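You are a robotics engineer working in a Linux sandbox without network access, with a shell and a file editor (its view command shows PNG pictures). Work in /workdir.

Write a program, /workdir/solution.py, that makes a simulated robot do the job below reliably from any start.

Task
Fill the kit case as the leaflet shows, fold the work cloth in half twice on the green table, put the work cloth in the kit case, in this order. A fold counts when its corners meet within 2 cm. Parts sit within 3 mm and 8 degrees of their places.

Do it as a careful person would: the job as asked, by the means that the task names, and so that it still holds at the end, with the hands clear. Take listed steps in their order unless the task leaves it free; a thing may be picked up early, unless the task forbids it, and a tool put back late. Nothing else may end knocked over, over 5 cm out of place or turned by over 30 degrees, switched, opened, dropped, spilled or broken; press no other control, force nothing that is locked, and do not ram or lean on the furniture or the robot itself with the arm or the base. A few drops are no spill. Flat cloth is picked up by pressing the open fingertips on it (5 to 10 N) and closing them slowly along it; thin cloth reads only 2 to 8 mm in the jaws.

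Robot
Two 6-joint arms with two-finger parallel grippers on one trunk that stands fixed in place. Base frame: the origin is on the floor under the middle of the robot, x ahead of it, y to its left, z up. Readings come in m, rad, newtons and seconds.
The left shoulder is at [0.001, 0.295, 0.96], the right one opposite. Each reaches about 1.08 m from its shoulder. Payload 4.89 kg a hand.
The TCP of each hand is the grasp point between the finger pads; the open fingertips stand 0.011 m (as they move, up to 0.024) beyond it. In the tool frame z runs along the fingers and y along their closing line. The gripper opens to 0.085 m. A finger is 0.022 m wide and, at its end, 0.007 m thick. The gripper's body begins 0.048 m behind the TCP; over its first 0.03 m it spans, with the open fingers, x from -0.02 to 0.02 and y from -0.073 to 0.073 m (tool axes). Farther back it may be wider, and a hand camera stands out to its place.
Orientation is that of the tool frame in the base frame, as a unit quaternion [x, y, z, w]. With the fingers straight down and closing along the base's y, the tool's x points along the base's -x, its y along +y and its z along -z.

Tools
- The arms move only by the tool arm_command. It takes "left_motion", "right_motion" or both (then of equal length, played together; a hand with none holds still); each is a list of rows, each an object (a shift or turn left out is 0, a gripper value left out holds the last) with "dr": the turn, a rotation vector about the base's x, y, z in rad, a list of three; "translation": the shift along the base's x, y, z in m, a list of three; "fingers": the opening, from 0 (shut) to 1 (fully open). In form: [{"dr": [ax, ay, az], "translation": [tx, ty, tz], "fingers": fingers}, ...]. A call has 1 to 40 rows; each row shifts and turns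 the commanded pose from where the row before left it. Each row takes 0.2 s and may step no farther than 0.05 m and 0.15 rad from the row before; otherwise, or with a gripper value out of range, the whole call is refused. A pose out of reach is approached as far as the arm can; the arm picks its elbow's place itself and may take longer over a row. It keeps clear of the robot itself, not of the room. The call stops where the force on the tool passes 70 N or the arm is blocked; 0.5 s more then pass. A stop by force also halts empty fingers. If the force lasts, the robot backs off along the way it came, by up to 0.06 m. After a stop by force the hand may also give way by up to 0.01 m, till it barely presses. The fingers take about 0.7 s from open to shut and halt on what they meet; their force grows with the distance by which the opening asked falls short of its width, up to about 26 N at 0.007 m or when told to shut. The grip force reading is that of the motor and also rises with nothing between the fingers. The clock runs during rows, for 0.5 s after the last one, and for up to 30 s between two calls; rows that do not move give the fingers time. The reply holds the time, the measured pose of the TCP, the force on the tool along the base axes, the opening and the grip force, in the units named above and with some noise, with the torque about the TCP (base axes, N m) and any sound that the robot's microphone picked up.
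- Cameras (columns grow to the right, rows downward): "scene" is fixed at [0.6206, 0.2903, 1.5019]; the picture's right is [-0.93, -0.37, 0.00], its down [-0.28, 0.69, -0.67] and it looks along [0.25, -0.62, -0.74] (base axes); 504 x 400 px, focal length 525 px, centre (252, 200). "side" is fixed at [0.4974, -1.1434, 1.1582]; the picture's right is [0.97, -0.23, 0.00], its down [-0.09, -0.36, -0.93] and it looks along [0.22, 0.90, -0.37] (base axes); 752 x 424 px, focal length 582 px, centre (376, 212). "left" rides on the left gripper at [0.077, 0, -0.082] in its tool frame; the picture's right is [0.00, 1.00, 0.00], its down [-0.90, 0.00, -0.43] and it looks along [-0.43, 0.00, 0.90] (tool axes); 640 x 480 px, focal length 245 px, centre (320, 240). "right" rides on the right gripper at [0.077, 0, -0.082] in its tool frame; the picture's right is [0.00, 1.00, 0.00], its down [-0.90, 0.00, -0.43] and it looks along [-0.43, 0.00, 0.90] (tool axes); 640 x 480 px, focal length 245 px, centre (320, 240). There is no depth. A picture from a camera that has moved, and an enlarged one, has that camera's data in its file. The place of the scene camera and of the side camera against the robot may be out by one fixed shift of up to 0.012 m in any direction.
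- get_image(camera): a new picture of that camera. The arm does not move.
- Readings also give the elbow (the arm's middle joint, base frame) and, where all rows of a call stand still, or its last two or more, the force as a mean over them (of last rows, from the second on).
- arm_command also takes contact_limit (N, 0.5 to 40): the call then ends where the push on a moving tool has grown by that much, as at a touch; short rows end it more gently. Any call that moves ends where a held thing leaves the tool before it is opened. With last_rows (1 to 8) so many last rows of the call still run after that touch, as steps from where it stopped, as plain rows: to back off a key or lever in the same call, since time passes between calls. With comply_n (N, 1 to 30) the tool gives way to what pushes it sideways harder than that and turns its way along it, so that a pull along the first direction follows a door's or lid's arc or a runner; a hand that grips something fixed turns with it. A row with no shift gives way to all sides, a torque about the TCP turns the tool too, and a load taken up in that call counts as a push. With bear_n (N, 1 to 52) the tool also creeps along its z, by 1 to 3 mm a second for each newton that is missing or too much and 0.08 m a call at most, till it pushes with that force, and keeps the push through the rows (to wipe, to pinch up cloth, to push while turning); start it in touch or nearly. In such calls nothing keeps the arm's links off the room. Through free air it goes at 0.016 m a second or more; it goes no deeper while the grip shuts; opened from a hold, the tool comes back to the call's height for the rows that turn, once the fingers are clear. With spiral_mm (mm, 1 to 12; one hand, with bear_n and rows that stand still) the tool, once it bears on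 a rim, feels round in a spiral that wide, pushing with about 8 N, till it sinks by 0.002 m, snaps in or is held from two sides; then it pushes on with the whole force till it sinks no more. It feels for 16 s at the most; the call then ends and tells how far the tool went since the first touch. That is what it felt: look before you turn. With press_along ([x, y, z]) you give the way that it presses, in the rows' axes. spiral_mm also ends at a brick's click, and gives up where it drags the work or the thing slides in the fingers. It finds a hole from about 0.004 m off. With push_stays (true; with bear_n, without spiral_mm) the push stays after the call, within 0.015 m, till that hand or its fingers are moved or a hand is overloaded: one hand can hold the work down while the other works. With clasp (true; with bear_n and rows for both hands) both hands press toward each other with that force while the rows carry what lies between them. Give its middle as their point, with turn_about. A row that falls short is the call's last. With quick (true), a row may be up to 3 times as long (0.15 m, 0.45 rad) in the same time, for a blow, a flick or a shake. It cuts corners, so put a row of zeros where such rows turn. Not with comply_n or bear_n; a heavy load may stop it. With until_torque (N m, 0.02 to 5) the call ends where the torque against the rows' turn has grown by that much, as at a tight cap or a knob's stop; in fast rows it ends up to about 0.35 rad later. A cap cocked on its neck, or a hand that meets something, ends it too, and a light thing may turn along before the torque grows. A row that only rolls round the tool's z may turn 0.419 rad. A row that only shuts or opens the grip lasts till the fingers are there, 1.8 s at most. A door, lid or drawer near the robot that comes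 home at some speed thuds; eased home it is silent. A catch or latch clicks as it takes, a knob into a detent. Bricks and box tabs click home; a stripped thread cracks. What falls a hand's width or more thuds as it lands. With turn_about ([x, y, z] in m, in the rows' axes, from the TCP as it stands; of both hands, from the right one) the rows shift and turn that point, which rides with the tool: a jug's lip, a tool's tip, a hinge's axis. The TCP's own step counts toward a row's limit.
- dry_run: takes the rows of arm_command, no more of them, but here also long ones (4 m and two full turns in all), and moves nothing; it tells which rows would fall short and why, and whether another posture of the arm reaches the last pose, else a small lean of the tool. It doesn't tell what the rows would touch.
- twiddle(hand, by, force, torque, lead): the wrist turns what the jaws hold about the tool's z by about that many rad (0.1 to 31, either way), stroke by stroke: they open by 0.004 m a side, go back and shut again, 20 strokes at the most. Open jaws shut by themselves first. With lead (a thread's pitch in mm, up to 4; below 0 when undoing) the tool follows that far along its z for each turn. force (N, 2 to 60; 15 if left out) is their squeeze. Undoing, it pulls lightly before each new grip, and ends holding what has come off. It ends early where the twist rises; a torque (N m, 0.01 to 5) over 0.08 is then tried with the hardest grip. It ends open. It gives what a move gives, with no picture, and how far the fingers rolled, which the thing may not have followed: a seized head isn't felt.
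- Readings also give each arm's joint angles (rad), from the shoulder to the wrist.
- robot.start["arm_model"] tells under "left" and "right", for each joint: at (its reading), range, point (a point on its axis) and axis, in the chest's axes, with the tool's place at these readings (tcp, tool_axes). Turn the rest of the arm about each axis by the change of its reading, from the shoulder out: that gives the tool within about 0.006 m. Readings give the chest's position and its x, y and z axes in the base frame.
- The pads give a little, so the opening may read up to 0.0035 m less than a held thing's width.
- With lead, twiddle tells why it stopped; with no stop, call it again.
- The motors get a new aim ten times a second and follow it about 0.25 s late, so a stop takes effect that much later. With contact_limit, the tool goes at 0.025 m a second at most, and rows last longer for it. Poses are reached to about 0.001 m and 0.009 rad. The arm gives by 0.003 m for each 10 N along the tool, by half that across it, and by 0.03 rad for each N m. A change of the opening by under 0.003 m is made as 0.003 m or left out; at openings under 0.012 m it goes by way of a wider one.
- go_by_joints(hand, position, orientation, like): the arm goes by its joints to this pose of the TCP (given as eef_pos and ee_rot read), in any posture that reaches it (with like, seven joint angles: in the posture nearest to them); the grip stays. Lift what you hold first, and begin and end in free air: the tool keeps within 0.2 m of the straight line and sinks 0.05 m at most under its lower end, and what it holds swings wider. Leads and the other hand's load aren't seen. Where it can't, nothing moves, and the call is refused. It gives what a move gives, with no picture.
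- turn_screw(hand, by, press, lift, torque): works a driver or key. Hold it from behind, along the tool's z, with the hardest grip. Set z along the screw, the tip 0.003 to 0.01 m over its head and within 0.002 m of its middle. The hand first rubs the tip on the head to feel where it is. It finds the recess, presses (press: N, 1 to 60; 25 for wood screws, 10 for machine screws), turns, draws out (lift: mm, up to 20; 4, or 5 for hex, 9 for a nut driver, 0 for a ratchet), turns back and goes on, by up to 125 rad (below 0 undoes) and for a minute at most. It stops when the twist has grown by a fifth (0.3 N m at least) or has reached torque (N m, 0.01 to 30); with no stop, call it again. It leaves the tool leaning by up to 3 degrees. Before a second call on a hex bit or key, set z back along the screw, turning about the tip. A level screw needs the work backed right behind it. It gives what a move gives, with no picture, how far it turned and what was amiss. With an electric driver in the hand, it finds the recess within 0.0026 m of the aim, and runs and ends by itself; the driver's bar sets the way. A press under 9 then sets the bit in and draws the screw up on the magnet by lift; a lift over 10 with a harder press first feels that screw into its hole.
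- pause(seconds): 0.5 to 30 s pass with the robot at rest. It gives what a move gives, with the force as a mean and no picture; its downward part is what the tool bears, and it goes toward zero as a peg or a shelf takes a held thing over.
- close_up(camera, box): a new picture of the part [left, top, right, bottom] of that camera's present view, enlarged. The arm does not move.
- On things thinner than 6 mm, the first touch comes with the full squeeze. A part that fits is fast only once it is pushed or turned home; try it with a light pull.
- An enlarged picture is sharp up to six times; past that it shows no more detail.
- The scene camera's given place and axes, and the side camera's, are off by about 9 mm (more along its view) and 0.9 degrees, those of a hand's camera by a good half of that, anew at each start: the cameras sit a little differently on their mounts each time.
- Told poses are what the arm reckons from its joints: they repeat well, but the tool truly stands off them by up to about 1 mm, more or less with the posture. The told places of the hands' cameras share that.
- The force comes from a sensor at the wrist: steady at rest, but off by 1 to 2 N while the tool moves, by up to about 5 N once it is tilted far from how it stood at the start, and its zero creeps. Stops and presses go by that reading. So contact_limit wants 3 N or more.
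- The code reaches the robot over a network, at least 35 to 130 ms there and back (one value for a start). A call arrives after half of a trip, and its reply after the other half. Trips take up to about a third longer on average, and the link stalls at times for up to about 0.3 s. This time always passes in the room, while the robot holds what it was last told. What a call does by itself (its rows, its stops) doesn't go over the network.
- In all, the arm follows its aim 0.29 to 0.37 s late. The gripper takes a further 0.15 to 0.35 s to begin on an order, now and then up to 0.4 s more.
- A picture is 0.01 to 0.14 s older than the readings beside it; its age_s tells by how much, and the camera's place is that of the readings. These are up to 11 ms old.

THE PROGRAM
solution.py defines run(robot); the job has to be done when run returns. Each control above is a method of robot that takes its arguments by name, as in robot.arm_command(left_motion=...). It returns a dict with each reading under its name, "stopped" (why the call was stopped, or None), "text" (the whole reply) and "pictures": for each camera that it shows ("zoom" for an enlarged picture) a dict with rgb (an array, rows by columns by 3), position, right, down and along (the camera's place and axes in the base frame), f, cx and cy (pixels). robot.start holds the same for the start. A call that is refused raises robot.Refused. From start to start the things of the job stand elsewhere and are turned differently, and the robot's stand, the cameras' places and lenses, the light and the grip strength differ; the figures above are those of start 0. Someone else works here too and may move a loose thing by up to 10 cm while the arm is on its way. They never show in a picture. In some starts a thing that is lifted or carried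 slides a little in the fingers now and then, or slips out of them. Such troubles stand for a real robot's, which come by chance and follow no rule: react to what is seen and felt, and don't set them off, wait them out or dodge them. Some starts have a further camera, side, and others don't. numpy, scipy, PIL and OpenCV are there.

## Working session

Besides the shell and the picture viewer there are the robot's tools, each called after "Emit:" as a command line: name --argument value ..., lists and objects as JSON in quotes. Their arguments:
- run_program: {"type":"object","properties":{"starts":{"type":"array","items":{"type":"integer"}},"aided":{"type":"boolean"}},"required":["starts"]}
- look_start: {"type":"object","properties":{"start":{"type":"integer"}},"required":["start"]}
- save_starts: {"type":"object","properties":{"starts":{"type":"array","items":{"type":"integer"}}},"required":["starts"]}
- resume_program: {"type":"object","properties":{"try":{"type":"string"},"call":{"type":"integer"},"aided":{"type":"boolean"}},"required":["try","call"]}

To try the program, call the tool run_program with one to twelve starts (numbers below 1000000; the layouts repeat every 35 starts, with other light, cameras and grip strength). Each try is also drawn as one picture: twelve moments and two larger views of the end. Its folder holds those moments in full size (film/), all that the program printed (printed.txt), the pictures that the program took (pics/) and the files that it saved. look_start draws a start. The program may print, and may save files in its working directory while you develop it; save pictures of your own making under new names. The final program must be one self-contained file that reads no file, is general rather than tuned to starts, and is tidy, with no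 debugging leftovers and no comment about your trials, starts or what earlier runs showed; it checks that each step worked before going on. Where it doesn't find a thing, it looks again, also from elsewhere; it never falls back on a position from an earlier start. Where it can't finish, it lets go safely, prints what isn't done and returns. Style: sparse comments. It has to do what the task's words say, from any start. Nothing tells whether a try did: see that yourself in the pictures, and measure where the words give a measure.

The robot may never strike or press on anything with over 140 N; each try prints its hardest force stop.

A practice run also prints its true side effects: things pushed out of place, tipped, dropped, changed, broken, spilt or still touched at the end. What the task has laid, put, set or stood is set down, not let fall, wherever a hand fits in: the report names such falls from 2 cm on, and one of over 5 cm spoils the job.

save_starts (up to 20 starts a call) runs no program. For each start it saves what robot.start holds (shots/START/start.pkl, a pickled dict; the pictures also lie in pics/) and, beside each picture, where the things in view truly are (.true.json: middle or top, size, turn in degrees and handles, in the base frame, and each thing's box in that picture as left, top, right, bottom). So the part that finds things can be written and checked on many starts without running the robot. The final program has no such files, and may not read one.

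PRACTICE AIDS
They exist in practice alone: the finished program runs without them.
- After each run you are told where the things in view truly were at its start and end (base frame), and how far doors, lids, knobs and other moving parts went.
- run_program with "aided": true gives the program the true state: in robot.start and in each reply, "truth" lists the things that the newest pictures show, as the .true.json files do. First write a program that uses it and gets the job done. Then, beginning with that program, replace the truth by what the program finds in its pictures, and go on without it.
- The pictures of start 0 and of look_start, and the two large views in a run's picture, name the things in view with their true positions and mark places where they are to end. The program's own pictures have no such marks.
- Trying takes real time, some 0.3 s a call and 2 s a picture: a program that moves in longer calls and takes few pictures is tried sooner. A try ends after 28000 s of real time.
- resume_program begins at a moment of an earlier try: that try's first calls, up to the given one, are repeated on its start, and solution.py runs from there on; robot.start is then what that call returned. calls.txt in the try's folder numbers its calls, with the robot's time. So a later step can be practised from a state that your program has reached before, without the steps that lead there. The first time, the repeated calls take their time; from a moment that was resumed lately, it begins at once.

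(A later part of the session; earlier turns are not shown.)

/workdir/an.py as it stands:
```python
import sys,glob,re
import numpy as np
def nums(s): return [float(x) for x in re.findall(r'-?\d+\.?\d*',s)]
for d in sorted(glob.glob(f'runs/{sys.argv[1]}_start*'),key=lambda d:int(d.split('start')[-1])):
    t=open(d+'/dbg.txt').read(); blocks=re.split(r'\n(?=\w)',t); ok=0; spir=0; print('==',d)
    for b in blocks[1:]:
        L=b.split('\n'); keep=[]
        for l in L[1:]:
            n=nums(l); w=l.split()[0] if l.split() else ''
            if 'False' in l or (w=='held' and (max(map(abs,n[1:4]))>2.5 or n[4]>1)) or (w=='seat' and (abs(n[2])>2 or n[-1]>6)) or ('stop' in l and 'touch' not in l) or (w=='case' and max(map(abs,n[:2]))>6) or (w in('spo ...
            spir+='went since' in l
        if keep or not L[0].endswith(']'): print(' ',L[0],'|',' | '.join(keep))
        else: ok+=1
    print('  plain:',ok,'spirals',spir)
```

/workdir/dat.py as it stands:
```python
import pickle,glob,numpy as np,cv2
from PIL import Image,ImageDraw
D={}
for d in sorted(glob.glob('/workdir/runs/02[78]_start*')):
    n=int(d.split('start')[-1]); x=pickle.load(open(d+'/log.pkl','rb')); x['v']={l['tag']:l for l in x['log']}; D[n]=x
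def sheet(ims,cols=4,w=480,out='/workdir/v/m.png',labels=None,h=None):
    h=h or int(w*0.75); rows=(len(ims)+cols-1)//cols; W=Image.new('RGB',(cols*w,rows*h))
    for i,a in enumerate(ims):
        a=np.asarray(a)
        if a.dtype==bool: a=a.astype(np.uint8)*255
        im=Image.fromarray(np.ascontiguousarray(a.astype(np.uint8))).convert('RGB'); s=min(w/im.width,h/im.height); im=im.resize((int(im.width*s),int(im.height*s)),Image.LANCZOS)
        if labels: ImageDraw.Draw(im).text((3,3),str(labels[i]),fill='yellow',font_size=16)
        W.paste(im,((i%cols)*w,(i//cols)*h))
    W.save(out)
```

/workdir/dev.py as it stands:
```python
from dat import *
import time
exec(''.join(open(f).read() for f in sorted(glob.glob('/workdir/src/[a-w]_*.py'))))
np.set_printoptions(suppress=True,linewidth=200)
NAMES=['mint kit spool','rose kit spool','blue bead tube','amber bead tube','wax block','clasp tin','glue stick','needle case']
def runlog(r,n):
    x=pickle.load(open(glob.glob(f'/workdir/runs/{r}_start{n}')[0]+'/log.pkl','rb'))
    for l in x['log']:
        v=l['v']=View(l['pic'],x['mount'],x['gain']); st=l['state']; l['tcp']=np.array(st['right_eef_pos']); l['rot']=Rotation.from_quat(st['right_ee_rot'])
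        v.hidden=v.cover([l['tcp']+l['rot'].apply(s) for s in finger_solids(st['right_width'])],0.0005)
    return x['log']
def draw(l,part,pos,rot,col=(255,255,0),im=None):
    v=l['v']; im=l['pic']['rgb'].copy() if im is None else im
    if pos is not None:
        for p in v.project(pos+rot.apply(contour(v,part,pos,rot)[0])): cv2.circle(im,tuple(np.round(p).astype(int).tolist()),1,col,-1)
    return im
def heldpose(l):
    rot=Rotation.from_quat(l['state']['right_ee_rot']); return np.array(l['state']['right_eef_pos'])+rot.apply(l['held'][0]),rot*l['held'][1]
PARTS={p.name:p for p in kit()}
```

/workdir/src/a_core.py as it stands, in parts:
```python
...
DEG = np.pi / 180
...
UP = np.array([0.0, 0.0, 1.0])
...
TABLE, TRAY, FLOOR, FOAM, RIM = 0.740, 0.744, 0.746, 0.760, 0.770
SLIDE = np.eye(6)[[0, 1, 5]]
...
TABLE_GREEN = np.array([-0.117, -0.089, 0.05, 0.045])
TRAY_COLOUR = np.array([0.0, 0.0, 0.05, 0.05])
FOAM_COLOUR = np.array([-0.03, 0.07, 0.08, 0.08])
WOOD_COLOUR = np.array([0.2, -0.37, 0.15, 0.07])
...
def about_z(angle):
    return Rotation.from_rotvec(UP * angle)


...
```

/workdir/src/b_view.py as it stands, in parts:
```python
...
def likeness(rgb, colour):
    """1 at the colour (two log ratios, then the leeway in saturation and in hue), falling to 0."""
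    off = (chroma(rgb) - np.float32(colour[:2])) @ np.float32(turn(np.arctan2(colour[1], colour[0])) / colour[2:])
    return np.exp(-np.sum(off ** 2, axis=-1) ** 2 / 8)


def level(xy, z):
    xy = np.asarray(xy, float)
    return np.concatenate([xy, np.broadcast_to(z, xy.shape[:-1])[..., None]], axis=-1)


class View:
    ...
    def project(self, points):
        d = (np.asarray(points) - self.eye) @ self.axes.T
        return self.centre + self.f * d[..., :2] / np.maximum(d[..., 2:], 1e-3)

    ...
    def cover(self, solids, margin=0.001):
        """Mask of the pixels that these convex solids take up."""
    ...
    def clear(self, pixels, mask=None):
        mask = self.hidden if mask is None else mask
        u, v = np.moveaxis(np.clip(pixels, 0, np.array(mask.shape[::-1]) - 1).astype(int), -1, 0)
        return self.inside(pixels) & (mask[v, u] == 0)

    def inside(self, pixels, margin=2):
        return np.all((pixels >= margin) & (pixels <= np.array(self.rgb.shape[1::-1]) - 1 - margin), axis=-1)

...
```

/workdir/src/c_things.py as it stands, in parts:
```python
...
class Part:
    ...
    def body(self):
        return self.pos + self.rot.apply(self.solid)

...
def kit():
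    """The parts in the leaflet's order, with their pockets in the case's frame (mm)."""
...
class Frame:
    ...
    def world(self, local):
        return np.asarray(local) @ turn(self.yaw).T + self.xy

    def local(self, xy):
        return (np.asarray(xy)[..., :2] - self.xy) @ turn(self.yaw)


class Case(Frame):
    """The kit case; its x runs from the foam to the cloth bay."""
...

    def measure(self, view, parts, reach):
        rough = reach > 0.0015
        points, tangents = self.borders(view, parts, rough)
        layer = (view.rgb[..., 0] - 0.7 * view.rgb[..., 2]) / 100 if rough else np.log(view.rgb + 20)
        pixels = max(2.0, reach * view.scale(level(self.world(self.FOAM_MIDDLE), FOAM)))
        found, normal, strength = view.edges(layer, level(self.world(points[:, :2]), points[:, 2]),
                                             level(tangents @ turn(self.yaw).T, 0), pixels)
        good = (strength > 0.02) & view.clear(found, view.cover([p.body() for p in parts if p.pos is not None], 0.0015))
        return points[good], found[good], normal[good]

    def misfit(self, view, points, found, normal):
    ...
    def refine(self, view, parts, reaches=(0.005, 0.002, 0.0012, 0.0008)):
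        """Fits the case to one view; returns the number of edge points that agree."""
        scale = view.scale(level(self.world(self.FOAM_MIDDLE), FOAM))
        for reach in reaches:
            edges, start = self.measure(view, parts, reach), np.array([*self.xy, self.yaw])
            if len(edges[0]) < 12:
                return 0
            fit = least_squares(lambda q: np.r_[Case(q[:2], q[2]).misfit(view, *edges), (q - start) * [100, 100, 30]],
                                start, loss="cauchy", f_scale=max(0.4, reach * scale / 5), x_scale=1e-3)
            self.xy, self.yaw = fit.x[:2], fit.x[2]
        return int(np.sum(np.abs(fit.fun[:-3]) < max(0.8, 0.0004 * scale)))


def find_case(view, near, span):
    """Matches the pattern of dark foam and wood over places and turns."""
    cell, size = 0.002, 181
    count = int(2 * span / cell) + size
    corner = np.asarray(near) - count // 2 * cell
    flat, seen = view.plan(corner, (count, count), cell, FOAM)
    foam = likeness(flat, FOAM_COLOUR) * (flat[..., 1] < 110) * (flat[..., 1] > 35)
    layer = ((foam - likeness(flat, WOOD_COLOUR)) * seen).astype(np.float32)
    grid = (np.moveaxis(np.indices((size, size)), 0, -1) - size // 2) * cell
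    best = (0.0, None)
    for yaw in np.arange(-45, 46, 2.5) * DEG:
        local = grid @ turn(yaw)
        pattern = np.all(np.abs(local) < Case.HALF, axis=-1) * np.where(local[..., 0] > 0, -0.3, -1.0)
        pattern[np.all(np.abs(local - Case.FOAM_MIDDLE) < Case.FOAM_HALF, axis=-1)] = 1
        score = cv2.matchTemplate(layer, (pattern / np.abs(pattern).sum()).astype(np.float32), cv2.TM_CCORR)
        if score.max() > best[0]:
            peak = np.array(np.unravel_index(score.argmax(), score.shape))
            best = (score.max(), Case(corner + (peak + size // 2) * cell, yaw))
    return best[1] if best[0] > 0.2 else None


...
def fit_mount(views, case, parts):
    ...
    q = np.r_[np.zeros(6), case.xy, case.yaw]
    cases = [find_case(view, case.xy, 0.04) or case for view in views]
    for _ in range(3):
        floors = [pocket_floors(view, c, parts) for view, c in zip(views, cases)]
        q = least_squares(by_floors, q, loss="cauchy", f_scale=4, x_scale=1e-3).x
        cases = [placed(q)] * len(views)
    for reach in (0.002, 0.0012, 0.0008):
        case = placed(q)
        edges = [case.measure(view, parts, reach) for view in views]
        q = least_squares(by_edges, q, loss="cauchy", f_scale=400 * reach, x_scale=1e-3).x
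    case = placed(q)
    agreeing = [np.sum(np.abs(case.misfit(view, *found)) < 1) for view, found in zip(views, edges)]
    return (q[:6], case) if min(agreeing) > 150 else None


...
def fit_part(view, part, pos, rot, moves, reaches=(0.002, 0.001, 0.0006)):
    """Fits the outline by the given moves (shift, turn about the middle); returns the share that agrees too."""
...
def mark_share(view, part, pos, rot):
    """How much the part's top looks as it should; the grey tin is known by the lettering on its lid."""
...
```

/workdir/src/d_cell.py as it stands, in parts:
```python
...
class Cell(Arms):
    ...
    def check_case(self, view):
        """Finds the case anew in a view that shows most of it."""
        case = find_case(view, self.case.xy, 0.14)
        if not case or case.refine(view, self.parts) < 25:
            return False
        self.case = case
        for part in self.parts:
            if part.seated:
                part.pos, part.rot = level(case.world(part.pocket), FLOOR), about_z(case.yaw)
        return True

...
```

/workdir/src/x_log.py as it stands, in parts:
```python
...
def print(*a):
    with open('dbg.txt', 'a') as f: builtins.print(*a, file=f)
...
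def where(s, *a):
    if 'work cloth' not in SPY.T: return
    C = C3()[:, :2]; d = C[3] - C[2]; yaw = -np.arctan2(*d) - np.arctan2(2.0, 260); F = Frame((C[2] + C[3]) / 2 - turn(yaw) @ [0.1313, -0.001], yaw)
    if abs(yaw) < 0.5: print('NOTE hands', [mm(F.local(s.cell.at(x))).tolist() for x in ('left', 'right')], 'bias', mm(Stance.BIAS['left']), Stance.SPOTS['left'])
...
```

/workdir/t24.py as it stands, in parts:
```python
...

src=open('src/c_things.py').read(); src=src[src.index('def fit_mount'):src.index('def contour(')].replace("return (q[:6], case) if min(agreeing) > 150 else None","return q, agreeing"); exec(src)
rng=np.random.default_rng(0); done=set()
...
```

View /workdir/v/m.png

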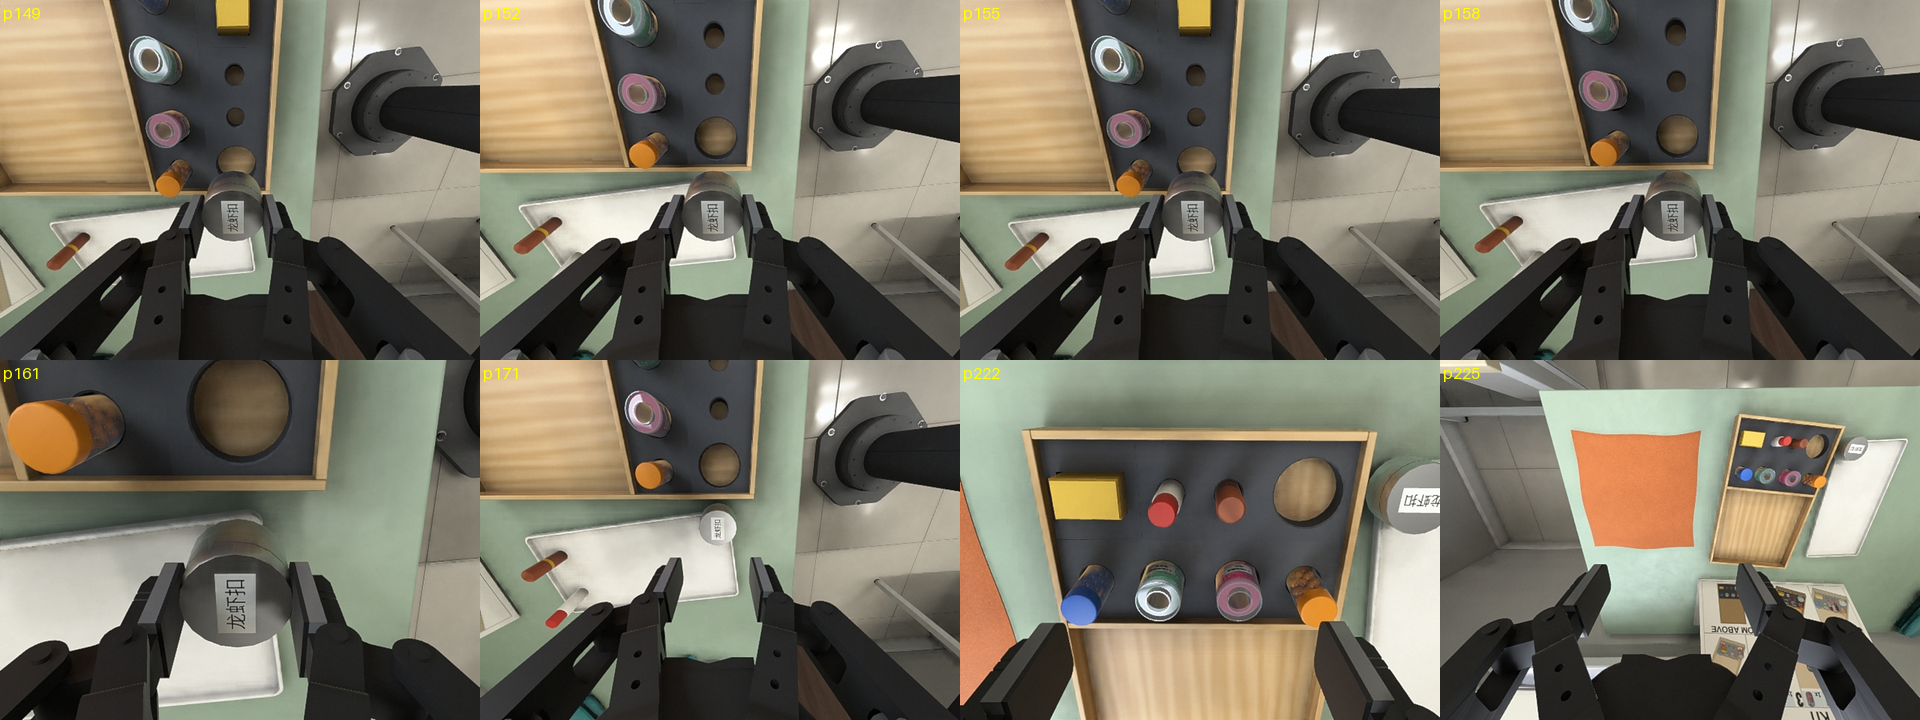

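```bash
cd /workdir; python3 - <<'E'
p='src/c_things.py'; s=open(p).read()
def rep(a,b):
    global s
    assert s.count(a)==1,a
    s=s.replace(a,b)
rep('''    layer = ((foam - likeness(flat, WOOD_COLOUR)) * seen).astype(np.float32)
''','''    around = likeness(flat, TABLE_GREEN) + likeness(flat, TRAY_COLOUR) * (flat[..., 1] > 150)
    layers = np.float32(np.dstack([foam - likeness(flat, WOOD_COLOUR), -around]) * seen[..., None])
''')
rep('''        pattern = np.all(np.abs(local) < Case.HALF, axis=-1) * np.where(local[..., 0] > 0, -0.3, -1.0)
''','''        inside = np.all(np.abs(local) < Case.HALF, axis=-1)
        pattern = inside * np.where(local[..., 0] > 0, -0.3, -1.0)
''')
rep('''cv2.matchTemplate(layer, (pattern / np.abs(pattern).sum()).astype(np.float32), cv2.TM_CCORR)''',
'''cv2.matchTemplate(layers, np.float32(np.dstack([pattern, inside]) / np.abs(pattern).sum()), cv2.TM_CCORR)''')
rep('''        good = (strength > 0.02) & view.clear(found, view.cover([p.body() for p in parts if p.pos is not None], 0.0015))
        return points[good], found[good], normal[good]
''','''        shown = view.clear(found) & view.clear(found, view.cover([p.body() for p in parts if p.pos is not None], 0.0015))
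        good = shown & (strength > 0.02)
        self.shown = shown.sum()
        return points[good], found[good], normal[good]
''')
open(p,'w').write(s)
E
cat > t26.py <<'E'
from dev import *
import sys
rng=np.random.default_rng(0)
def parts_of(l,case):
    P=kit()
    for p,n in zip(P,NAMES):
        t=l['T'].get(n)
        if not t: continue
        p.rot=about_z(t['yaw']*DEG+np.pi/2*(1 if n=='wax block' else 0)); p.pos=np.array(t['centre'])-UP*p.height/2
        p.seated=np.linalg.norm(case.local(p.pos)-p.pocket)<0.004 and p.pos[2]<0.75
    return P
def truecase(l):
    t=l['T']['kit case']; return Case(t['centre'][:2],(t['yaw']+90)*DEG)
def views(r,n):
    L=runlog(r,n); out=[]
    for i,l in enumerate(L):
        if l['tag'].startswith('place') and (l['pic']['f']<400 or l['state']['right_eef_pos'][2]>0.85) or l['tag'] in('inspect','bay') : out.append(l)
    return out
if __name__=='__main__':
  for r,n in [('054',50),('054',48),('054',57),('054',61),('053',20)]:
    for l in views(r,n):
        tc=truecase(l); P=parts_of(l,tc); v=l['v']
        c=find_case(v,tc.xy,0.14)
        e0=mm=None
        if c is None: print(r,n,l['n'],l['tag'],'none'); continue
        e0=(c.world((-0.09,0))-tc.world((-0.09,0)))*1e3
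        k=c.refine(v,P); e=(c.world((-0.09,0))-tc.world((-0.09,0)))*1e3
        bad=[]
        for d in ((0,0.03),(0,-0.03),(0,0.012),(0.012,0),(-0.02,0),(0,0.046),(0,-0.052)):
            b=Case(tc.world(d),tc.yaw); kb=b.refine(v,P)
            if np.linalg.norm(b.world((-0.09,0))-tc.world((-0.09,0)))>0.005: bad.append(kb/max(b.shown,1))
        print(n,l['n'],l['tag'][:16],e0.round(),e.round(),k,c.shown,round(k/c.shown,2),'bad',round(max(bad,default=0),2))
E
time python3 t26.py
```

```text
50 35 place mint spool [2. 2.] [1. 1.] 423 468 0.9 bad 0.4
50 46 place mint spool [2. 2.] [1. 1.] 403 436 0.92 bad 0.39
50 57 place rose spool [2. 2.] [1. 1.] 341 382 0.89 bad 0.43
50 68 place rose spool [2. 2.] [1. 1.] 333 381 0.87 bad 0.46
50 79 place blue bead  [0. 2.] [1. 1.] 238 252 0.94 bad 0.6
50 92 place blue bead  [-0.  2.] [0. 0.] 197 219 0.9 bad 0.6
50 103 place amber bead [2. 0.] [1. 0.] 233 257 0.91 bad 0.54
50 114 place amber bead [2. 0.] [1. 1.] 201 218 0.92 bad 0.52
50 125 place wax block [4. 2.] [1. 1.] 100 112 0.89 bad 0.63
50 138 place wax block [-0.  2.] [0. 1.] 199 206 0.97 bad 0.58
50 149 place clasp tin [2. 4.] [1. 1.] 125 154 0.81 bad 0.53
50 152 place clasp tin [2. 2.] [1. 1.] 151 192 0.79 bad 0.6
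50 155 place clasp tin [2. 4.] [1. 1.] 123 154 0.8 bad 0.49
50 158 place clasp tin [2. 2.] [1. 1.] 162 192 0.84 bad 0.56
50 171 place clasp tin [2. 0.] [1. 1.] 138 160 0.86 bad 0.48
50 182 place glue stick [4. 2.] [1. 1.] 213 220 0.97 bad 0.59
50 195 place glue stick [4. 2.] [1. 1.] 176 181 0.97 bad 0.57
50 206 place needle cas [4. 0.] [1. 1.] 156 173 0.9 bad 0.46
50 219 place needle cas [4. 2.] [1. 2.] 124 130 0.95 bad 0.55
50 222 inspect [2. 2.] [1. 2.] 110 131 0.84 bad 0.59
50 225 inspect [-0.  4.] [1. 2.] 155 156 0.99 bad 0.65
50 228 inspect [5. 4.] [1. 1.] 40 42 0.95 bad 0.97
50 300 bay [-0.  0.] [-1.  1.] 52 55 0.95 bad 0.92
48 38 place mint spool [-0.  0.] [ 1. -0.] 378 436 0.87 bad 0.35
48 51 place mint spool [-0.  0.] [ 0. -0.] 344 413 0.83 bad 0.36
48 62 place rose spool [-0.  0.] [ 0. -0.] 325 393 0.83 bad 0.37
48 73 place rose spool [-0.  0.] [ 1. -0.] 314 386 0.81 bad 0.34
48 84 place blue bead  [-0.  2.] [ 1. -0.] 234 254 0.92 bad 0.57
48 95 place blue bead  [-0.  2.] [1. 0.] 214 232 0.92 bad 0.58
48 106 place amber bead [-0.  2.] [1. 0.] 252 280 0.9 bad 0.48
48 117 place amber bead [-0.  2.] [1. 1.] 225 237 0.95 bad 0.51
48 128 place wax block [-0. -4.] [1. 1.] 157 183 0.86 bad 0.47
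48 141 place wax block [-0. -2.] [1. 1.] 153 182 0.84 bad 0.5
48 152 place clasp tin [-0.  4.] [0. 1.] 116 157 0.74 bad 0.53
48 155 place clasp tin [-0.  4.] [0. 1.] 145 177 0.82 bad 0.54
48 158 place clasp tin [-0.  4.] [0. 1.] 112 156 0.72 bad 0.48
48 169 place clasp tin [2. 4.] [0. 1.] 101 144 0.7 bad 0.7
48 180 place glue stick [4. 0.] [1. 0.] 161 168 0.96 bad 0.73
48 193 place glue stick [4. 0.] [1. 1.] 116 130 0.89 bad 0.51
48 204 place needle cas [2. 0.] [1. 1.] 118 128 0.92 bad 0.74
48 215 place needle cas [2. 0.] [1. 1.] 81 91 0.89 bad 0.74
48 218 inspect [2. 0.] [1. 1.] 65 82 0.79 bad 0.79
48 221 inspect [2. 2.] [1. 1.] 116 122 0.95 bad 0.72
054 48 224 inspect none
48 296 bay [-2. -2.] [-1. -0.] 41 56 0.73 bad 0.82
57 35 place mint spool [2. 1.] [1. 0.] 456 466 0.98 bad 0.43
57 48 place mint spool [ 2. -1.] [ 2. -1.] 430 444 0.97 bad 0.44
57 59 place rose spool [ 2. -1.] [ 2. -1.] 376 398 0.94 bad 0.45
57 70 place rose spool [ 2. -1.] [ 2. -1.] 357 383 0.93 bad 0.46
57 81 place blue bead  [2. 1.] [ 1. -1.] 265 277 0.96 bad 0.63
57 92 place blue bead  [0. 1.] [ 1. -0.] 242 254 0.95 bad 0.6
57 103 place amber bead [0. 3.] [ 1. -0.] 268 285 0.94 bad 0.59
57 114 place amber bead [0. 3.] [ 1. -0.] 227 242 0.94 bad 0.5
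57 125 place wax block [ 2. -5.] [ 1. -0.] 156 181 0.86 bad 0.45
57 136 place wax block [ 2. -5.] [ 1. -0.] 148 170 0.87 bad 0.49
57 147 place clasp tin [ 2. -1.] [ 1. -0.] 143 150 0.95 bad 0.43
57 150 place clasp tin [ 2. -3.] [ 1. -0.] 210 220 0.95 bad 0.62
57 161 place clasp tin [2. 3.] [ 1. -0.] 137 165 0.83 bad 0.56
57 172 place clasp tin [0. 3.] [ 1. -1.] 134 146 0.92 bad 0.66
57 183 place glue stick [ 4. -1.] [ 1. -1.] 164 172 0.95 bad 0.81
57 196 place glue stick [4. 1.] [ 1. -1.] 122 132 0.92 bad 0.75
57 207 place needle cas [ 4. -1.] [ 1. -0.] 125 127 0.98 bad 0.79
57 218 place needle cas [ 2. -1.] [1. 0.] 92 95 0.97 bad 0.84
57 221 inspect [ 2. -1.] [1. 0.] 66 84 0.79 bad 0.72
57 224 inspect [0. 3.] [ 1. -1.] 120 121 0.99 bad 0.8
57 227 inspect [2. 3.] [ 1. -1.] 50 52 0.96 bad 0.82
57 308 bay [-2. -1.] [-1. -1.] 54 56 0.96 bad 0.87
61 35 place mint spool [-0.  3.] [-0.  1.] 391 431 0.91 bad 0.39
61 46 place mint spool [-0.  3.] [-1.  1.] 385 418 0.92 bad 0.38
61 57 place rose spool [-2.  1.] [-2.  1.] 347 408 0.85 bad 0.39
61 70 place rose spool [ 0. -1.] [-0. -0.] 352 387 0.91 bad 0.4
61 81 place blue bead  [0. 3.] [ 0. -0.] 251 268 0.94 bad 0.51
61 94 place blue bead  [-0.  2.] [-0. -0.] 219 240 0.91 bad 0.54
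61 105 place amber bead [ 0. -0.] [-1. -0.] 247 282 0.88 bad 0.48
61 116 place amber bead [ 0. -0.] [-1. -0.] 214 242 0.88 bad 0.46
61 127 place wax block [-0. -0.] [-1. -1.] 152 178 0.85 bad 0.44
61 138 place wax block [-0. -2.] [-1. -1.] 153 175 0.87 bad 0.48
61 149 place clasp tin [-2.  6.] [-1. -1.] 108 162 0.67 bad 0.59
61 152 place clasp tin [ 0. -0.] [-1. -1.] 130 191 0.68 bad 0.47
61 155 place clasp tin [-2.  6.] [-1.  4.] 71 163 0.44 bad 0.56
61 158 place clasp tin [ 0. -0.] [-1. -1.] 145 194 0.75 bad 0.42
61 169 place clasp tin [0. 1.] [-0.  0.] 105 147 0.71 bad 0.68
61 180 place glue stick [-2.  1.] [-1.  1.] 149 168 0.89 bad 0.78
61 193 place glue stick [-2.  1.] [-1.  1.] 112 130 0.86 bad 0.61
61 204 place needle cas [ 0. -1.] [-1.  0.] 113 127 0.89 bad 0.71
61 215 place needle cas [-0.  1.] [-1.  1.] 77 89 0.87 bad 0.7
61 218 inspect [-0.  1.] [-1.  1.] 66 85 0.78 bad 0.7
61 221 inspect [0. 5.] [0. 0.] 119 119 1.0 bad 0.86
054 61 224 inspect none
61 296 bay [-2. -1.] [-3.  1.] 54 58 0.93 bad 0.88
20 35 place mint spool [ 0. -0.] [-1. -0.] 405 436 0.93 bad 0.42
20 46 place mint spool [ 0. -0.] [-0. -0.] 387 415 0.93 bad 0.41
20 57 place rose spool [-2. -0.] [-1. -0.] 383 412 0.93 bad 0.43
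20 68 place rose spool [-2.  0.] [-1. -1.] 348 381 0.91 bad 0.42
20 79 place blue bead  [-2.  2.] [-1. -1.] 255 269 0.95 bad 0.61
20 90 place blue bead  [-2.  2.] [-0. -1.] 236 251 0.94 bad 0.64
20 101 place amber bead [0. 4.] [-0. -1.] 252 280 0.9 bad 0.4
20 112 place amber bead [-2.  4.] [-1. -1.] 221 238 0.93 bad 0.55
20 123 place wax block [-2. -6.] [-2. -0.] 154 176 0.88 bad 0.58
20 134 place wax block [ 0. -4.] [-0. -0.] 164 172 0.95 bad 0.48
20 145 place clasp tin [0. 6.] [-1. -0.] 122 163 0.75 bad 0.64
20 156 place clasp tin [0. 4.] [-1. -2.] 113 144 0.78 bad 0.65
20 170 place glue stick [2. 0.] [-1. -1.] 155 165 0.94 bad 0.83
20 183 place glue stick [ 0. -0.] [-1. -0.] 122 127 0.96 bad 0.75
20 197 place needle cas [ 2. -4.] [-1. -1.] 117 128 0.91 bad 0.74
20 208 place needle cas [ 2. -0.] [-0.  1.] 76 84 0.9 bad 0.76
20 211 place needle cas [-2.  4.] [-1. -1.] 119 119 1.0 bad 0.86
053 20 214 place needle case none
real	0m58.249s
user	0m57.731s
sys	0m0.367s
```

```bash
cd /workdir; python3 - <<'E'
p='src/c_things.py'; s=open(p).read()
def rep(a,b):
    global s
    assert s.count(a)==1,a
    s=s.replace(a,b)
rep('''        shown = view.clear(found) & view.clear(found, view.cover([p.body() for p in parts if p.pos is not None], 0.0015))
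        good = shown & (strength > 0.02)
        self.shown = shown.sum()
        return points[good], found[good], normal[good]
''','''        covered = view.cover([part.body() for part in parts if part.pos is not None], 0.0015)
        shown = view.clear(found, covered | view.hidden)
        good = shown & (strength > 0.02)
        return (points[good], found[good], normal[good]), shown.sum()
''')
rep('''    def measure(self, view, parts, reach):
''','''    def measure(self, view, parts, reach):
        """The edges found near the borders, and how many there should be."""
''')
rep('''"""Fits the case to one view; returns the number of edge points that agree."""''','''"""Fits the case to one view; returns the share of its visible borders that agree."""''')
rep('''            edges, start = self.measure(view, parts, reach), np.array([*self.xy, self.yaw])
''','''            (edges, count), start = self.measure(view, parts, reach), np.array([*self.xy, self.yaw])
''')
rep('''        return int(np.sum(np.abs(fit.fun[:-3]) < max(0.8, 0.0004 * scale)))''','''        return np.sum(np.abs(fit.fun[:-3]) < max(0.8, 0.0004 * scale)) / max(count, 40)''')
rep('''edges = [case.measure(view, parts, reach) for view in views]''','''edges = [case.measure(view, parts, reach)[0] for view in views]''')
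open(p,'w').write(s)
p='src/d_cell.py'; s=open(p).read()
rep('''        case = find_case(view, self.case.xy, 0.14)
        if not case or case.refine(view, self.parts) < 25:
            return False
''','''        found = find_case(view, self.case.xy, 0.14)
        if not found:
            return False
        guesses = [found] + [Case(self.case.xy, self.case.yaw)] * int(np.linalg.norm(found.xy - self.case.xy) < 0.015)
        share, case = max(((guess.refine(view, self.parts), guess) for guess in guesses), key=lambda t: t[0])
        if share < 0.55:
            return False
''')
open(p,'w').write(s)
E
cat > t27.py <<'E'
from t26 import *
res={}
for r,n in [('054',k) for k in (48,50,51,52,54,56,57,58,59,60,61,62)]+[('053',k) for k in (6,7,20,30)]:
    L=runlog(r,n)
    for i,l in enumerate(L):
        if not (l['tag'].startswith('place') or l['tag']=='inspect') or l['pic']['f']<250 and l['state']['right_eef_pos'][2]>0.95: continue
        tc=truecase(l); P=parts_of(l,tc); v=l['v']; z=l['state']['right_eef_pos'][2]
        kind='inspect' if l['tag']=='inspect' else 'close' if l['pic']['f']>400 and z<0.86 else 'after' if l['held'] is None else 'over'
        if kind=='inspect' and z>0.95: continue
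        if kind=='close':
            c=Case(*l['case']); k=c.refine(v,P,(0.0015,0.0008)); bad=[]
            for d in ((0,0.03),(0,-0.03),(0,0.012),(0.012,0),(-0.02,0),(0,0.005),(0.005,0)):
                bad.append(Case(tc.world(d),tc.yaw).refine(v,P,(0.0015,0.0008)))
            res.setdefault('close '+l['tag'][6:],[]).append((k,max(bad)))
        elif kind in('after','inspect'):
            c=Case(*l['case']); c.refine(v,P)
            for p in P:
                if kind=='after' and p.name!=l['tag'][6:]: continue
                pos,rot=level(c.world(p.pocket),FLOOR),about_z(c.yaw)
                f,rot,sh=fit_part(v,p,pos,rot,SLIDE[:2] if p.round else SLIDE)
                res.setdefault(kind+' '+p.name,[]).append((sh,mark_share(v,p,f,rot)))
                if not p.seated: print('unseated',n,l['n'],p.name,round(sh,2),round(mark_share(v,p,f,rot),2))
            if kind=='after':
              for p in P:
                if not p.seated:
                    pos,rot=level(c.world(p.pocket),FLOOR),about_z(c.yaw)
                    f,rot,sh=fit_part(v,p,pos,rot,SLIDE[:2] if p.round else SLIDE)
                    res.setdefault('empty '+p.name,[]).append((sh,mark_share(v,p,f,rot)))
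for k in sorted(res):
    a=np.array(res[k]); print(k.ljust(26),len(a),'first',np.percentile(a[:,0],[0,10,50,100]).round(2),'second',np.percentile(a[:,1],[0,10,50,100]).round(2))
E
time python3 t27.py
```

```text
unseated 50 171 clasp tin 0.57 1.0
unseated 50 222 clasp tin 0.39 0.0
unseated 57 150 clasp tin 0.39 0.0
after amber bead tube      12 first [0.62 0.65 0.74 0.81] second [0.61 0.73 0.93 0.98]
after blue bead tube       12 first [0.62 0.71 0.75 0.83] second [0.97 0.99 0.99 1.  ]
after clasp tin            13 first [0.39 0.58 0.68 0.81] second [0.   0.92 0.99 1.  ]
after glue stick           12 first [0.47 0.5  0.54 0.65] second [0.99 1.   1.   1.  ]
after mint spool           12 first [0.63 0.65 0.7  0.74] second [0.73 0.78 0.88 0.97]
after needle case          12 first [0.56 0.6  0.65 0.76] second [0.01 0.93 0.99 1.  ]
after rose spool           12 first [0.6  0.63 0.66 0.77] second [0.91 0.91 0.95 0.98]
after wax block            12 first [0.71 0.75 0.76 0.79] second [0.05 0.4  0.97 1.  ]
close amber bead tube      16 first [0.82 0.87 0.88 0.91] second [0.35 0.38 0.45 0.6 ]
close blue bead tube       16 first [0.76 0.77 0.81 0.87] second [0.42 0.44 0.5  0.58]
close clasp tin            15 first [0.35 0.81 0.87 0.94] second [0.4  0.45 0.52 0.72]
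close glue stick           16 first [0.77 0.77 0.86 0.93] second [0.45 0.49 0.55 0.69]
close mint spool           16 first [0.84 0.85 0.88 0.92] second [0.3  0.33 0.36 0.48]
close needle case          16 first [0.77 0.81 0.87 0.95] second [0.45 0.61 0.73 0.85]
close rose spool           16 first [0.85 0.85 0.88 0.92] second [0.29 0.31 0.38 0.54]
close wax block            16 first [0.82 0.82 0.86 0.94] second [0.39 0.41 0.49 0.62]
empty amber bead tube      36 first [0.1  0.1  0.15 0.36] second [0. 0. 0. 0.]
empty blue bead tube       24 first [0.29 0.31 0.39 0.51] second [0.   0.   0.   0.01]
empty clasp tin            64 first [0.   0.09 0.32 0.57] second [0. 0. 0. 1.]
empty glue stick           73 first [0.14 0.25 0.39 0.61] second [0. 0. 0. 0.]
empty needle case          85 first [0.1  0.19 0.36 0.88] second [0. 0. 0. 0.]
empty rose spool           12 first [0.15 0.17 0.26 0.31] second [0. 0. 0. 0.]
empty wax block            48 first [0.08 0.22 0.49 0.81] second [0. 0. 0. 0.]
inspect amber bead tube    12 first [0.5  0.54 0.66 0.75] second [0.54 0.73 0.85 0.92]
inspect blue bead tube     12 first [0.57 0.57 0.66 0.75] second [0.58 0.67 0.96 1.  ]
inspect clasp tin          12 first [0.39 0.45 0.58 0.65] second [0.   0.7  0.99 1.  ]
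inspect glue stick         12 first [0.51 0.53 0.58 0.67] second [0.76 0.96 0.99 1.  ]
inspect mint spool         12 first [0.45 0.48 0.6  0.74] second [0.07 0.38 0.45 0.74]
inspect needle case        12 first [0.61 0.61 0.68 0.69] second [0.58 0.84 0.9  0.96]
inspect rose spool         12 first [0.45 0.48 0.57 0.66] second [0.6  0.61 0.72 0.84]
inspect wax block          12 first [0.54 0.56 0.58 0.61] second [0.99 0.99 1.   1.  ]
real	0m33.247s
user	0m30.653s
sys	0m1.097s
```

```bash
cd /workdir; cat > t28.py <<'E'
from t26 import *
res={}
def bare(v,p,pos,rot):
    rgb=v.rgb[(v.cover([pos+rot.apply(p.solid)],0)>0)&(v.hidden==0)]
    return np.mean(np.maximum(likeness(rgb,WOOD_COLOUR),likeness(rgb,FOAM_COLOUR)*(rgb[:,1]<110))) if len(rgb) else 1
for r,n in [('054',k) for k in (48,50,51,52,54,56,57,58,59,60,61,62)]:
    L=runlog(r,n)
    for i,l in enumerate(L):
        if not (l['tag'].startswith('place') or l['tag']=='inspect') or l['pic']['f']<250 and l['state']['right_eef_pos'][2]>0.95: continue
        tc=truecase(l); P=parts_of(l,tc); v=l['v']; z=l['state']['right_eef_pos'][2]
        kind='inspect' if l['tag']=='inspect' else 'close' if l['pic']['f']>400 and z<0.86 else 'after' if l['held'] is None else 'over'
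        if kind=='inspect' and z>0.95 or kind in('close','over'): continue
        c=tc; c.refine(v,P)
        for p in P:
            if kind=='after' and p.name!=l['tag'][6:] and p.seated: continue
            pos,rot=level(c.world(p.pocket),FLOOR),about_z(c.yaw)
            if not v.inside(v.project(pos)): continue
            f,rot,sh=fit_part(v,p,pos,rot,SLIDE[:2] if p.round else SLIDE)
            res.setdefault(('in ' if p.seated else 'empty ')+p.name,[]).append((bare(v,p,f,rot),mark_share(v,p,f,rot)))
for k in sorted(res):
    a=np.array(res[k]); print(k.ljust(26),len(a),'bare',np.percentile(a[:,0],[0,10,50,90,100]).round(2),'mark',np.percentile(a[:,1],[0,10,50,100]).round(2), 'diff',np.percentile(a[:,1]-a[:,0],[0,100]).round(2))
E
time python3 t28.py; sed -n '/^clasp/,/^glue/p' runs/054_start57/dbg.txt | cut -c1-200
```

```text
empty amber bead tube      36 bare [0.13 0.4  0.8  0.86 0.87] mark [0. 0. 0. 0.] diff [-0.87 -0.13]
empty blue bead tube       24 bare [0.76 0.8  0.85 0.87 0.87] mark [0.   0.   0.   0.01] diff [-0.87 -0.76]
empty clasp tin            65 bare [0.   0.62 0.75 0.89 1.  ] mark [0.   0.   0.   0.66] diff [-0.98  0.66]
empty glue stick           73 bare [0.52 0.6  0.75 0.84 0.91] mark [0. 0. 0. 0.] diff [-0.91 -0.52]
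empty needle case          85 bare [0.48 0.6  0.75 0.89 0.93] mark [0. 0. 0. 0.] diff [-0.93 -0.48]
empty rose spool           12 bare [0.8  0.8  0.84 0.88 0.89] mark [0. 0. 0. 0.] diff [-0.89 -0.8 ]
empty wax block            43 bare [0.47 0.55 0.62 0.69 0.74] mark [0. 0. 0. 0.] diff [-0.74 -0.47]
in amber bead tube         24 bare [0.14 0.17 0.22 0.26 0.27] mark [0.54 0.72 0.87 0.98] diff [0.28 0.83]
in blue bead tube          24 bare [0.12 0.16 0.22 0.26 0.26] mark [0.58 0.74 0.99 1.  ] diff [0.31 0.88]
in clasp tin               22 bare [0.13 0.15 0.18 0.2  0.22] mark [0.67 0.92 0.99 1.  ] diff [0.48 0.84]
in glue stick              24 bare [0.17 0.18 0.22 0.27 0.33] mark [0.76 0.96 1.   1.  ] diff [0.59 0.83]
in mint spool              24 bare [0.2  0.21 0.29 0.39 0.49] mark [0.07 0.41 0.74 0.97] diff [-0.22  0.76]
in needle case             24 bare [0.06 0.07 0.1  0.13 0.15] mark [0.01 0.85 0.96 1.  ] diff [-0.12  0.89]
in rose spool              24 bare [0.13 0.14 0.24 0.33 0.34] mark [0.6  0.62 0.88 0.98] diff [0.28 0.81]
in wax block               24 bare [0.06 0.07 0.08 0.09 0.11] mark [0.05 0.43 1.   1.  ] diff [-0.04  0.93]
clasp tin [136]
   spot 0.03 True [ 1.1 -0.9  0. ] tilt 0
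   confirm True [ 1. -1.  0.] tilt 0 share 0.82
  pick True w 42.1 [ 0.3 -0.  37.7] [84.  0.  0.] 90
   [145] stop: stopped in row 5 (right hand): the held thing left the tool; the commanded pose is now the measured one [ 0.1 -0.5 -0.5] 
   spot 0.13 True [ 0.4 -1.   0. ] tilt 0
  place False
clasp tin [150]
   spot 0.03 True [ 0.9 -1.2  0. ] tilt 0
   confirm True [ 1.  -1.1  0. ] tilt 0 share 0.86
  pick True w 42.1 [-0.3  0.  38.4] [87.  0.  0.] 90
   case True [0.  0.1] -0.16
   held 0.31 [ 1.1 -1.1  0.5] tilt 0 w 42.1
   [168] stop: touch [-1.3 -0.6  0.8] 
   seat True [ 0.7 -0.   0. ] [-1.3 -0.6  0.8] calls 4
   case True [-2.  0.] 0.26
   sits True [ 0.5 -0.3  0. ] 0.61 [ 0.2 -0.8  0. ] tilt 0
  place True
glue stick [172]
real	0m13.875s
user	0m12.752s
sys	0m0.647s
```

```bash
cd /workdir; sed -n '141,150p' runs/054_start57/calls.txt | cut -c1-400; python3 - <<'E'
from dev import *
L=runlog('054',57)
for l in L:
    if 138<=l['n']<=156: print(l['n'],l['tag'],np.round(l['tcp'],4),round(l['state']['right_width'],4),l['T']['clasp tin']['centre'],l['T']['clasp tin']['yaw'])
E
python3 an.py 054 | cut -c1-330
```

```text
141 198.9 s arm_command
142 199.9 s arm_command
143 200.1 s close_up
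144 202.0 s arm_command
145 203.6 s arm_command
146 204.7 s arm_command
147 204.7 s close_up
148 208.2 s arm_command
149 209.3 s arm_command
150 209.4 s close_up
139 pick clasp tin [0.6887 0.0243 0.8453] 0.0559 [0.684, 0.025, 0.759] -96.0
143 pick clasp tin [0.6849 0.0242 0.7815] 0.0559 [0.684, 0.025, 0.759] -96.0
147 place clasp tin [ 0.6706 -0.0183  0.8597] 0.0341 [0.679, 0.025, 0.759] -96.0
150 place clasp tin [ 0.6703 -0.019   0.9738] 0.0853 [0.679, 0.025, 0.759] -96.0
153 pick clasp tin [0.6794 0.0238 0.8447] 0.0564 [0.679, 0.025, 0.759] -96.0
== runs/054_start48
  mint spool [27] | held 0.28 [0.7 0.2 -3.2] tilt 0 w 28.7 | seat True [0.9 0.3 -2.6] [0.3 -0.7 1.9] calls 6
  amber bead tube [95] | seat True [0.2 -0.2 2.5] [0.6 -0.4 1 ] calls 4
  clasp tin [141] | case True [0.7 15.4] -0.04 | case True [-0.8 -15.8] -0.09
  glue stick [169] | sits True [-1 -1.1 0 ] 0.47 [1.2 0.8 0 ] tilt 0
  NOTE hands [[5.1, 92.8], [1.4, -102.6]] bias 2.5 0.102 | 
  RES fold1 L [-5. -1.] R [ 1. -1.] mid [-1. -1.] size [258. 128.] 327 | 
  NOTE berth 0.22 0 | see [260] [0.79 -0.48] 89.5 size [230 129.] area 292 False pred [-0.5 14 ] -0.5
  RES fold2 [4. 0.] max 8.0 mid [  4. -64.] moved [-3. -0.] size [129. 128.] 170 | 
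  stow [271] | see [281] [0.785 -0.547] -92.4 size [95.6 130.1] area 128 False pred [5 15.7] -2.4
  plain: 9 spirals 3
== runs/054_start50
  clasp tin [138] | case True [3.9 29.7] 0.05 | case True [-3 -29.9] 0.08 | case True [3.7 31.6] -0.32 | case True [1.8 27.7] 0.47 | seat True [3 0.7 5.9] [-1.1 1.2 5.6] calls 6 | case True [-5.6 -59.6] -0.25
  inspect [219] | sits True [0.9 1 0 ] 0.35 [-3.8 -58.2 -6 ] tilt 0 | sits True [0.3 -0.4 0 ] 0.43 [1.1 2.1 0 ] tilt 0
  NOTE hands [[6.2, 93.0], [2.8, -101.6]] bias 2.5 0.102 | 
  RES fold1 L [-4. -1.] R [0. 0.] mid [-2. -0.] size [258. 128.] 326 | 
  NOTE berth 0.22 0 | see [264] [0.788 -0.478] 90.4 size [231.5 127.5] area 291 False pred [-1.8 14.8] 0.4
  RES fold2 [6. 2.] max 9.0 mid [  1. -63.] moved [-0.  0.] size [122. 131.] 164 | 
  stow [275] | see [285] [0.784 -0.546] -90.3 size [92 126.5] area 120 False pred [4.2 18 ] -0.3
  plain: 11 spirals 5
== runs/054_start51
  glue stick [158] | spot 0.03 True [-1.6 -3.2 0 ] tilt 0 | confirm True [-2 -3.7 0 ] tilt 0 share 0.6 | held 0.33 [-1.8 -3.3 0.3] tilt 0 w 15.9
  needle case [182] | spot 0.03 True [-0.3 -3.1 0 ] tilt 0 | confirm True [-0.3 -3.1 0 ] tilt 0 share 0.85
  first_fold [215] | see [224] [0.721 -0.453] -0.4 size [205 255.5] area 534 False pred [27.5 -1.2] -0.4
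  NOTE hands [[3.0, 89.6], [-1.6, -104.7]] bias 2.5 0.102 | see [242] [0.675 -0.453] 88.7 size [259.1 113 ] area 293 False pred [7.5 -1.5] -0.8
  RES fold1 L [-7.  1.] R [1. 1.] mid [21.  3.] size [259. 113.] 293 | 
  NOTE berth 0.2 5 | see [260] [0.817 -0.534] 90.0 size [229 129.] area 290 False pred [-0.5 14.5] 0.0
  RES fold2 [-0.  2.] max 7.0 mid [  7. -65.] moved [-1. -0.] size [122. 130.] 163 | 
  stow [271] | see [281] [0.833 -0.605] -89.7 size [86 128.5] area 115 False pred [4.7 14 ] 0.3
  plain: 10 spirals 3
== runs/054_start52
  mint spool [24] | held 0.31 [0.9 -0.5 -4 ] tilt 1 w 28.8 | seat True [0.9 -1.5 -3 ] [-0.1 0.1 0.7] calls 6
  rose spool [48] | held 0.25 [0.1 0 -2.7] tilt 0 w 28.8
  inspect [205] | sits True [0.7 -0.2 0 ] 0.47 [-0.4 1.6 0 ] tilt 0 | sits True [-0.2 -0.1 0 ] 0.49 [-0.3 1.6 0 ] tilt 0
  first_fold [214] | see [223] [0.704 -0.445] 0.9 size [259 256.1] area 658 False pred [0.5 0 ] -0.2
  NOTE hands [[4.0, 92.4], [0.6, -102.0]] bias 2.5 0.102 | 
  RES fold1 L [-2. -1.] R [ 1. -1.] mid [-0. -1.] size [261. 127.] 328 | 
  NOTE berth 0.22 0 | see [250] [0.789 -0.527] 90.5 size [233 127.] area 293 False pred [0.5 14.5] 0.5
  RES fold2 [0. 0.] max 7.0 mid [  2. -65.] moved [-0.  0.] size [127. 130.] 167 | 
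  stow [261] | see [271] [0.781 -0.593] -89.7 size [98.5 130.5] area 131 False pred [2.8 18.3] 0.3
  plain: 9 spirals 2
== runs/054_start54
  inspect [208] | sits True [-0.2 -1.5 0 ] 0.49 [0.2 0.8 0 ] tilt 0
  first_fold [217] | see [226] [0.652 -0.532] 0.4 size [163 258.] area 427 False pred [48.5 -2.5] 3.5 | see [235] [0.649 -0.534] -0.7 size [157 258.] area 411 False pred [45.5 -4 ] 2.4 | see [244] [0.648 -0.534] -0.9 size [156 258.5] area 409 False pred [45 -4.2] 2.2 | see [253] [0.648 -0.533] -1.5 size [155.6 259 ] area 407 Fal
  TROUBLE the cloth could not be slid into place | 
  plain: 9 spirals 4
== runs/054_start56
  rose spool [48] | spot 0.03 False [-31.2 -44.8 0 ] tilt 0 | spot 0.13 True [-0.5 -0.9 0 ] tilt 0
  clasp tin [142] | seat True [-0.2 -0.8 3 ] [0.8 -0.2 -0.4] calls 4
  glue stick [164] | seat True [-0.2 -0.1 3.5] [-0.3 0.4 0.5] calls 5
  NOTE hands [[4.4, 90.4], [1.3, -103.5]] bias 2.5 0.102 | 
  RES fold1 L [-4. -1.] R [0. 1.] mid [-0.  1.] size [258. 128.] 327 | 
  NOTE berth 0.22 0 | see [256] [0.787 -0.482] 89.4 size [231 128.5] area 292 False pred [-1.2 14.5] -0.6
  RES fold2 [1. 1.] max 6.0 mid [  5. -64.] moved [-1. -0.] size [124. 129.] 165 | 
  stow [267] | see [277] [0.784 -0.554] -90.3 size [87 128.5] area 116 False pred [5.7 13.5] -0.3
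  plain: 10 spirals 2
== runs/054_start57
  blue bead tube [70] | seat True [-0.1 0.2 3.1] [-0.5 -1.2 0.3] calls 4
  clasp tin [136] | [145] stop: stopped in row 5 (right hand): the held thing left the tool; the commanded pose is now the measured one [0.1 -0.5 -0.5 | spot 0.13 True [0.4 -1 0 ] tilt 0 | place False
  first_fold [227] | see [236] [0.706 -0.424] 2.4 size [258.7 256.3] area 657 False pred [-1.2 2 ] 0.2
  NOTE hands [[5.3, 91.1], [2.0, -103.6]] bias 2.5 0.102 | 
  RES fold1 L [-5. -1.] R [ 2. -1.] mid [-1.  1.] size [258. 129.] 328 | 
  NOTE berth 0.22 0 | see [263] [0.789 -0.481] 90.2 size [230.5 129 ] area 292 False pred [-1 14.2] 0.2
  RES fold2 [2. 3.] max 8.0 mid [  4. -64.] moved [-1.  0.] size [128. 130.] 168 | 
  stow [274] | see [284] [0.788 -0.551] -92.2 size [91.6 130.7] area 123 False pred [7.7 13.8] -2.2 | see [293] [0.782 -0.548] -90.3 size [97 128.5] area 127 False pred [1.8 16.5] -0.3
  plain: 11 spirals 2
== runs/054_start58
  glue stick [158] | held 0.28 [-2.3 -2.7 -0.2] tilt 0 w 16.0
  first_fold [213] | see [222] [0.705 -0.43 ] 2.0 size [258.7 256.2] area 657 False pred [-0.2 0 ] 0.2
  NOTE hands [[2.8, 89.9], [-0.8, -104.0]] bias 2.5 0.102 | 
  RES fold1 L [-8.  0.] R [0. 1.] mid [0. 2.] size [256. 128.] 326 | 
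  NOTE berth 0.22 0 | see [249] [0.786 -0.482] 90.0 size [228.5 128 ] area 289 False pred [-1.5 14.2] 0.0
  RES fold2 [-0. -1.] max 8.0 mid [  6. -64.] moved [-1.  0.] size [124. 129.] 165 | 
  stow [260] | see [270] [0.781 -0.553] -89.0 size [86.5 128.4] area 112 False pred [3.2 13.3] 1.0 | see [279] [0.781 -0.553] -89.7 size [87 128.5] area 116 False pred [3.2 13.5] 0.3
  plain: 11 spirals 2
== runs/054_start59
  inspect [202] | sits True [0.7 -1 0 ] 0.48 [0.2 0.8 0 ] tilt 0 | see [211] [0.757 -0.511] -1.7 size [259.1 256.5] area 659 False pred [0 -1.2] 0.0
  first_fold [220] | see [229] [0.702 -0.44 ] -2.0 size [259.2 256.1] area 658 False pred [1 -1.] -0.3
  NOTE hands [[4.7, 91.6], [2.7, -103.3]] bias 2.5 0.102 | 
  RES fold1 L [-4. -0.] R [1. 1.] mid [-1.  1.] size [258. 130.] 327 | 
  NOTE berth 0.22 0 | see [256] [0.787 -0.53 ] 89.6 size [228.5 128.5] area 289 False pred [-0.8 14.2] -0.4
  RES fold2 [ 2. -1.] max 7.0 mid [  5. -64.] moved [-3.  1.] size [128. 129.] 169 | 
  stow [267] | see [277] [0.784 -0.599] -90.6 size [92 128.] area 122 False pred [6.5 14 ] -0.6
  plain: 11 spirals 1
== runs/054_start60
  clasp tin [141] | case True [3.8 35.9] -0.1 | case True [-4.9 -35.8] -0.17 | case True [4.6 35.8] 0.31 | case True [-4.2 -35.9] -0.25 | seat True [0.2 0.1 2.2] [0.6 -0.1 1.7] calls 4
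  glue stick [172] | held 0.32 [-2.7 -1.5 0.2] tilt 1 w 16.0
  first_fold [227] | see [236] [0.701 -0.422] 0.7 size [258.5 256 ] area 656 False pred [0.2 1 ] 0.7
  NOTE hands [[2.6, 91.3], [-1.3, -102.8]] bias 2.5 0.102 | 
  RES fold1 L [-5.  0.] R [ 2. -0.] mid [1. 0.] size [257. 128.] 326 | 
  NOTE berth 0.22 0 | see [263] [0.786 -0.482] 90.1 size [228 128.5] area 288 False pred [0.2 14 ] 0.1
  RES fold2 [ 2. -2.] max 6.0 mid [  5. -66.] moved [-2. -0.] size [122. 130.] 166 | 
  stow [274] | see [284] [0.776 -0.552] -88.0 size [88.1 129.8] area 119 False pred [0 15.] 2.0 | see [293] [0.779 -0.552] -92.3 size [89.1 127.7] area 120 False pred [2.8 15.5] -2.3
  plain: 10 spirals 3
== runs/054_start61
  clasp tin [138] | case True [0.7 28 ] -0.75 | case True [-0.6 -27.8] 0.85 | case True [1.1 30.8] -1.33 | case True [-1.3 -30.7] 1.32
  first_fold [224] | see [233] [0.705 -0.429] 1.4 size [258.1 256.7] area 657 False pred [0 0.8] 0.1
  NOTE hands [[4.0, 91.7], [-1.4, -101.7]] bias 2.5 0.102 | 
  RES fold1 L [-8.  1.] R [2. 2.] mid [ 1. -0.] size [258. 128.] 327 | 
  NOTE berth 0.22 0 | see [260] [0.787 -0.482] 90.8 size [228.5 129 ] area 291 False pred [-1 13.2] 0.8
  RES fold2 [ 2. -2.] max 8.0 mid [  5. -65.] moved [-2.  0.] size [125. 129.] 168 | 
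  stow [271] | see [281] [0.781 -0.55 ] -88.1 size [91 126.8] area 120 False pred [3 15.5] 1.9
  plain: 11 spirals 3
== runs/054_start62
  first_fold [214] | see [223] [0.703 -0.445] 1.8 size [258.6 256.2] area 656 False pred [-1.8 1 ] -0.4
  NOTE hands [[4.3, 91.2], [0.1, -103.1]] bias 2.5 0.102 | 
  RES fold1 L [-6. -1.] R [0. 0.] mid [0. 1.] size [257. 129.] 327 | 
  NOTE berth 0.22 0 | see [250] [0.787 -0.533] 89.4 size [229.5 128.5] area 290 False pred [-0.8 14.7] -0.6
  RES fold2 [-3. -2.] max 8.0 mid [  6. -64.] moved [-1. -0.] size [122. 129.] 165 | 
  stow [261] | see [271] [0.779 -0.604] -88.0 size [88.1 127.8] area 117 False pred [1 15.] 2.0
  plain: 12 spirals 1
```

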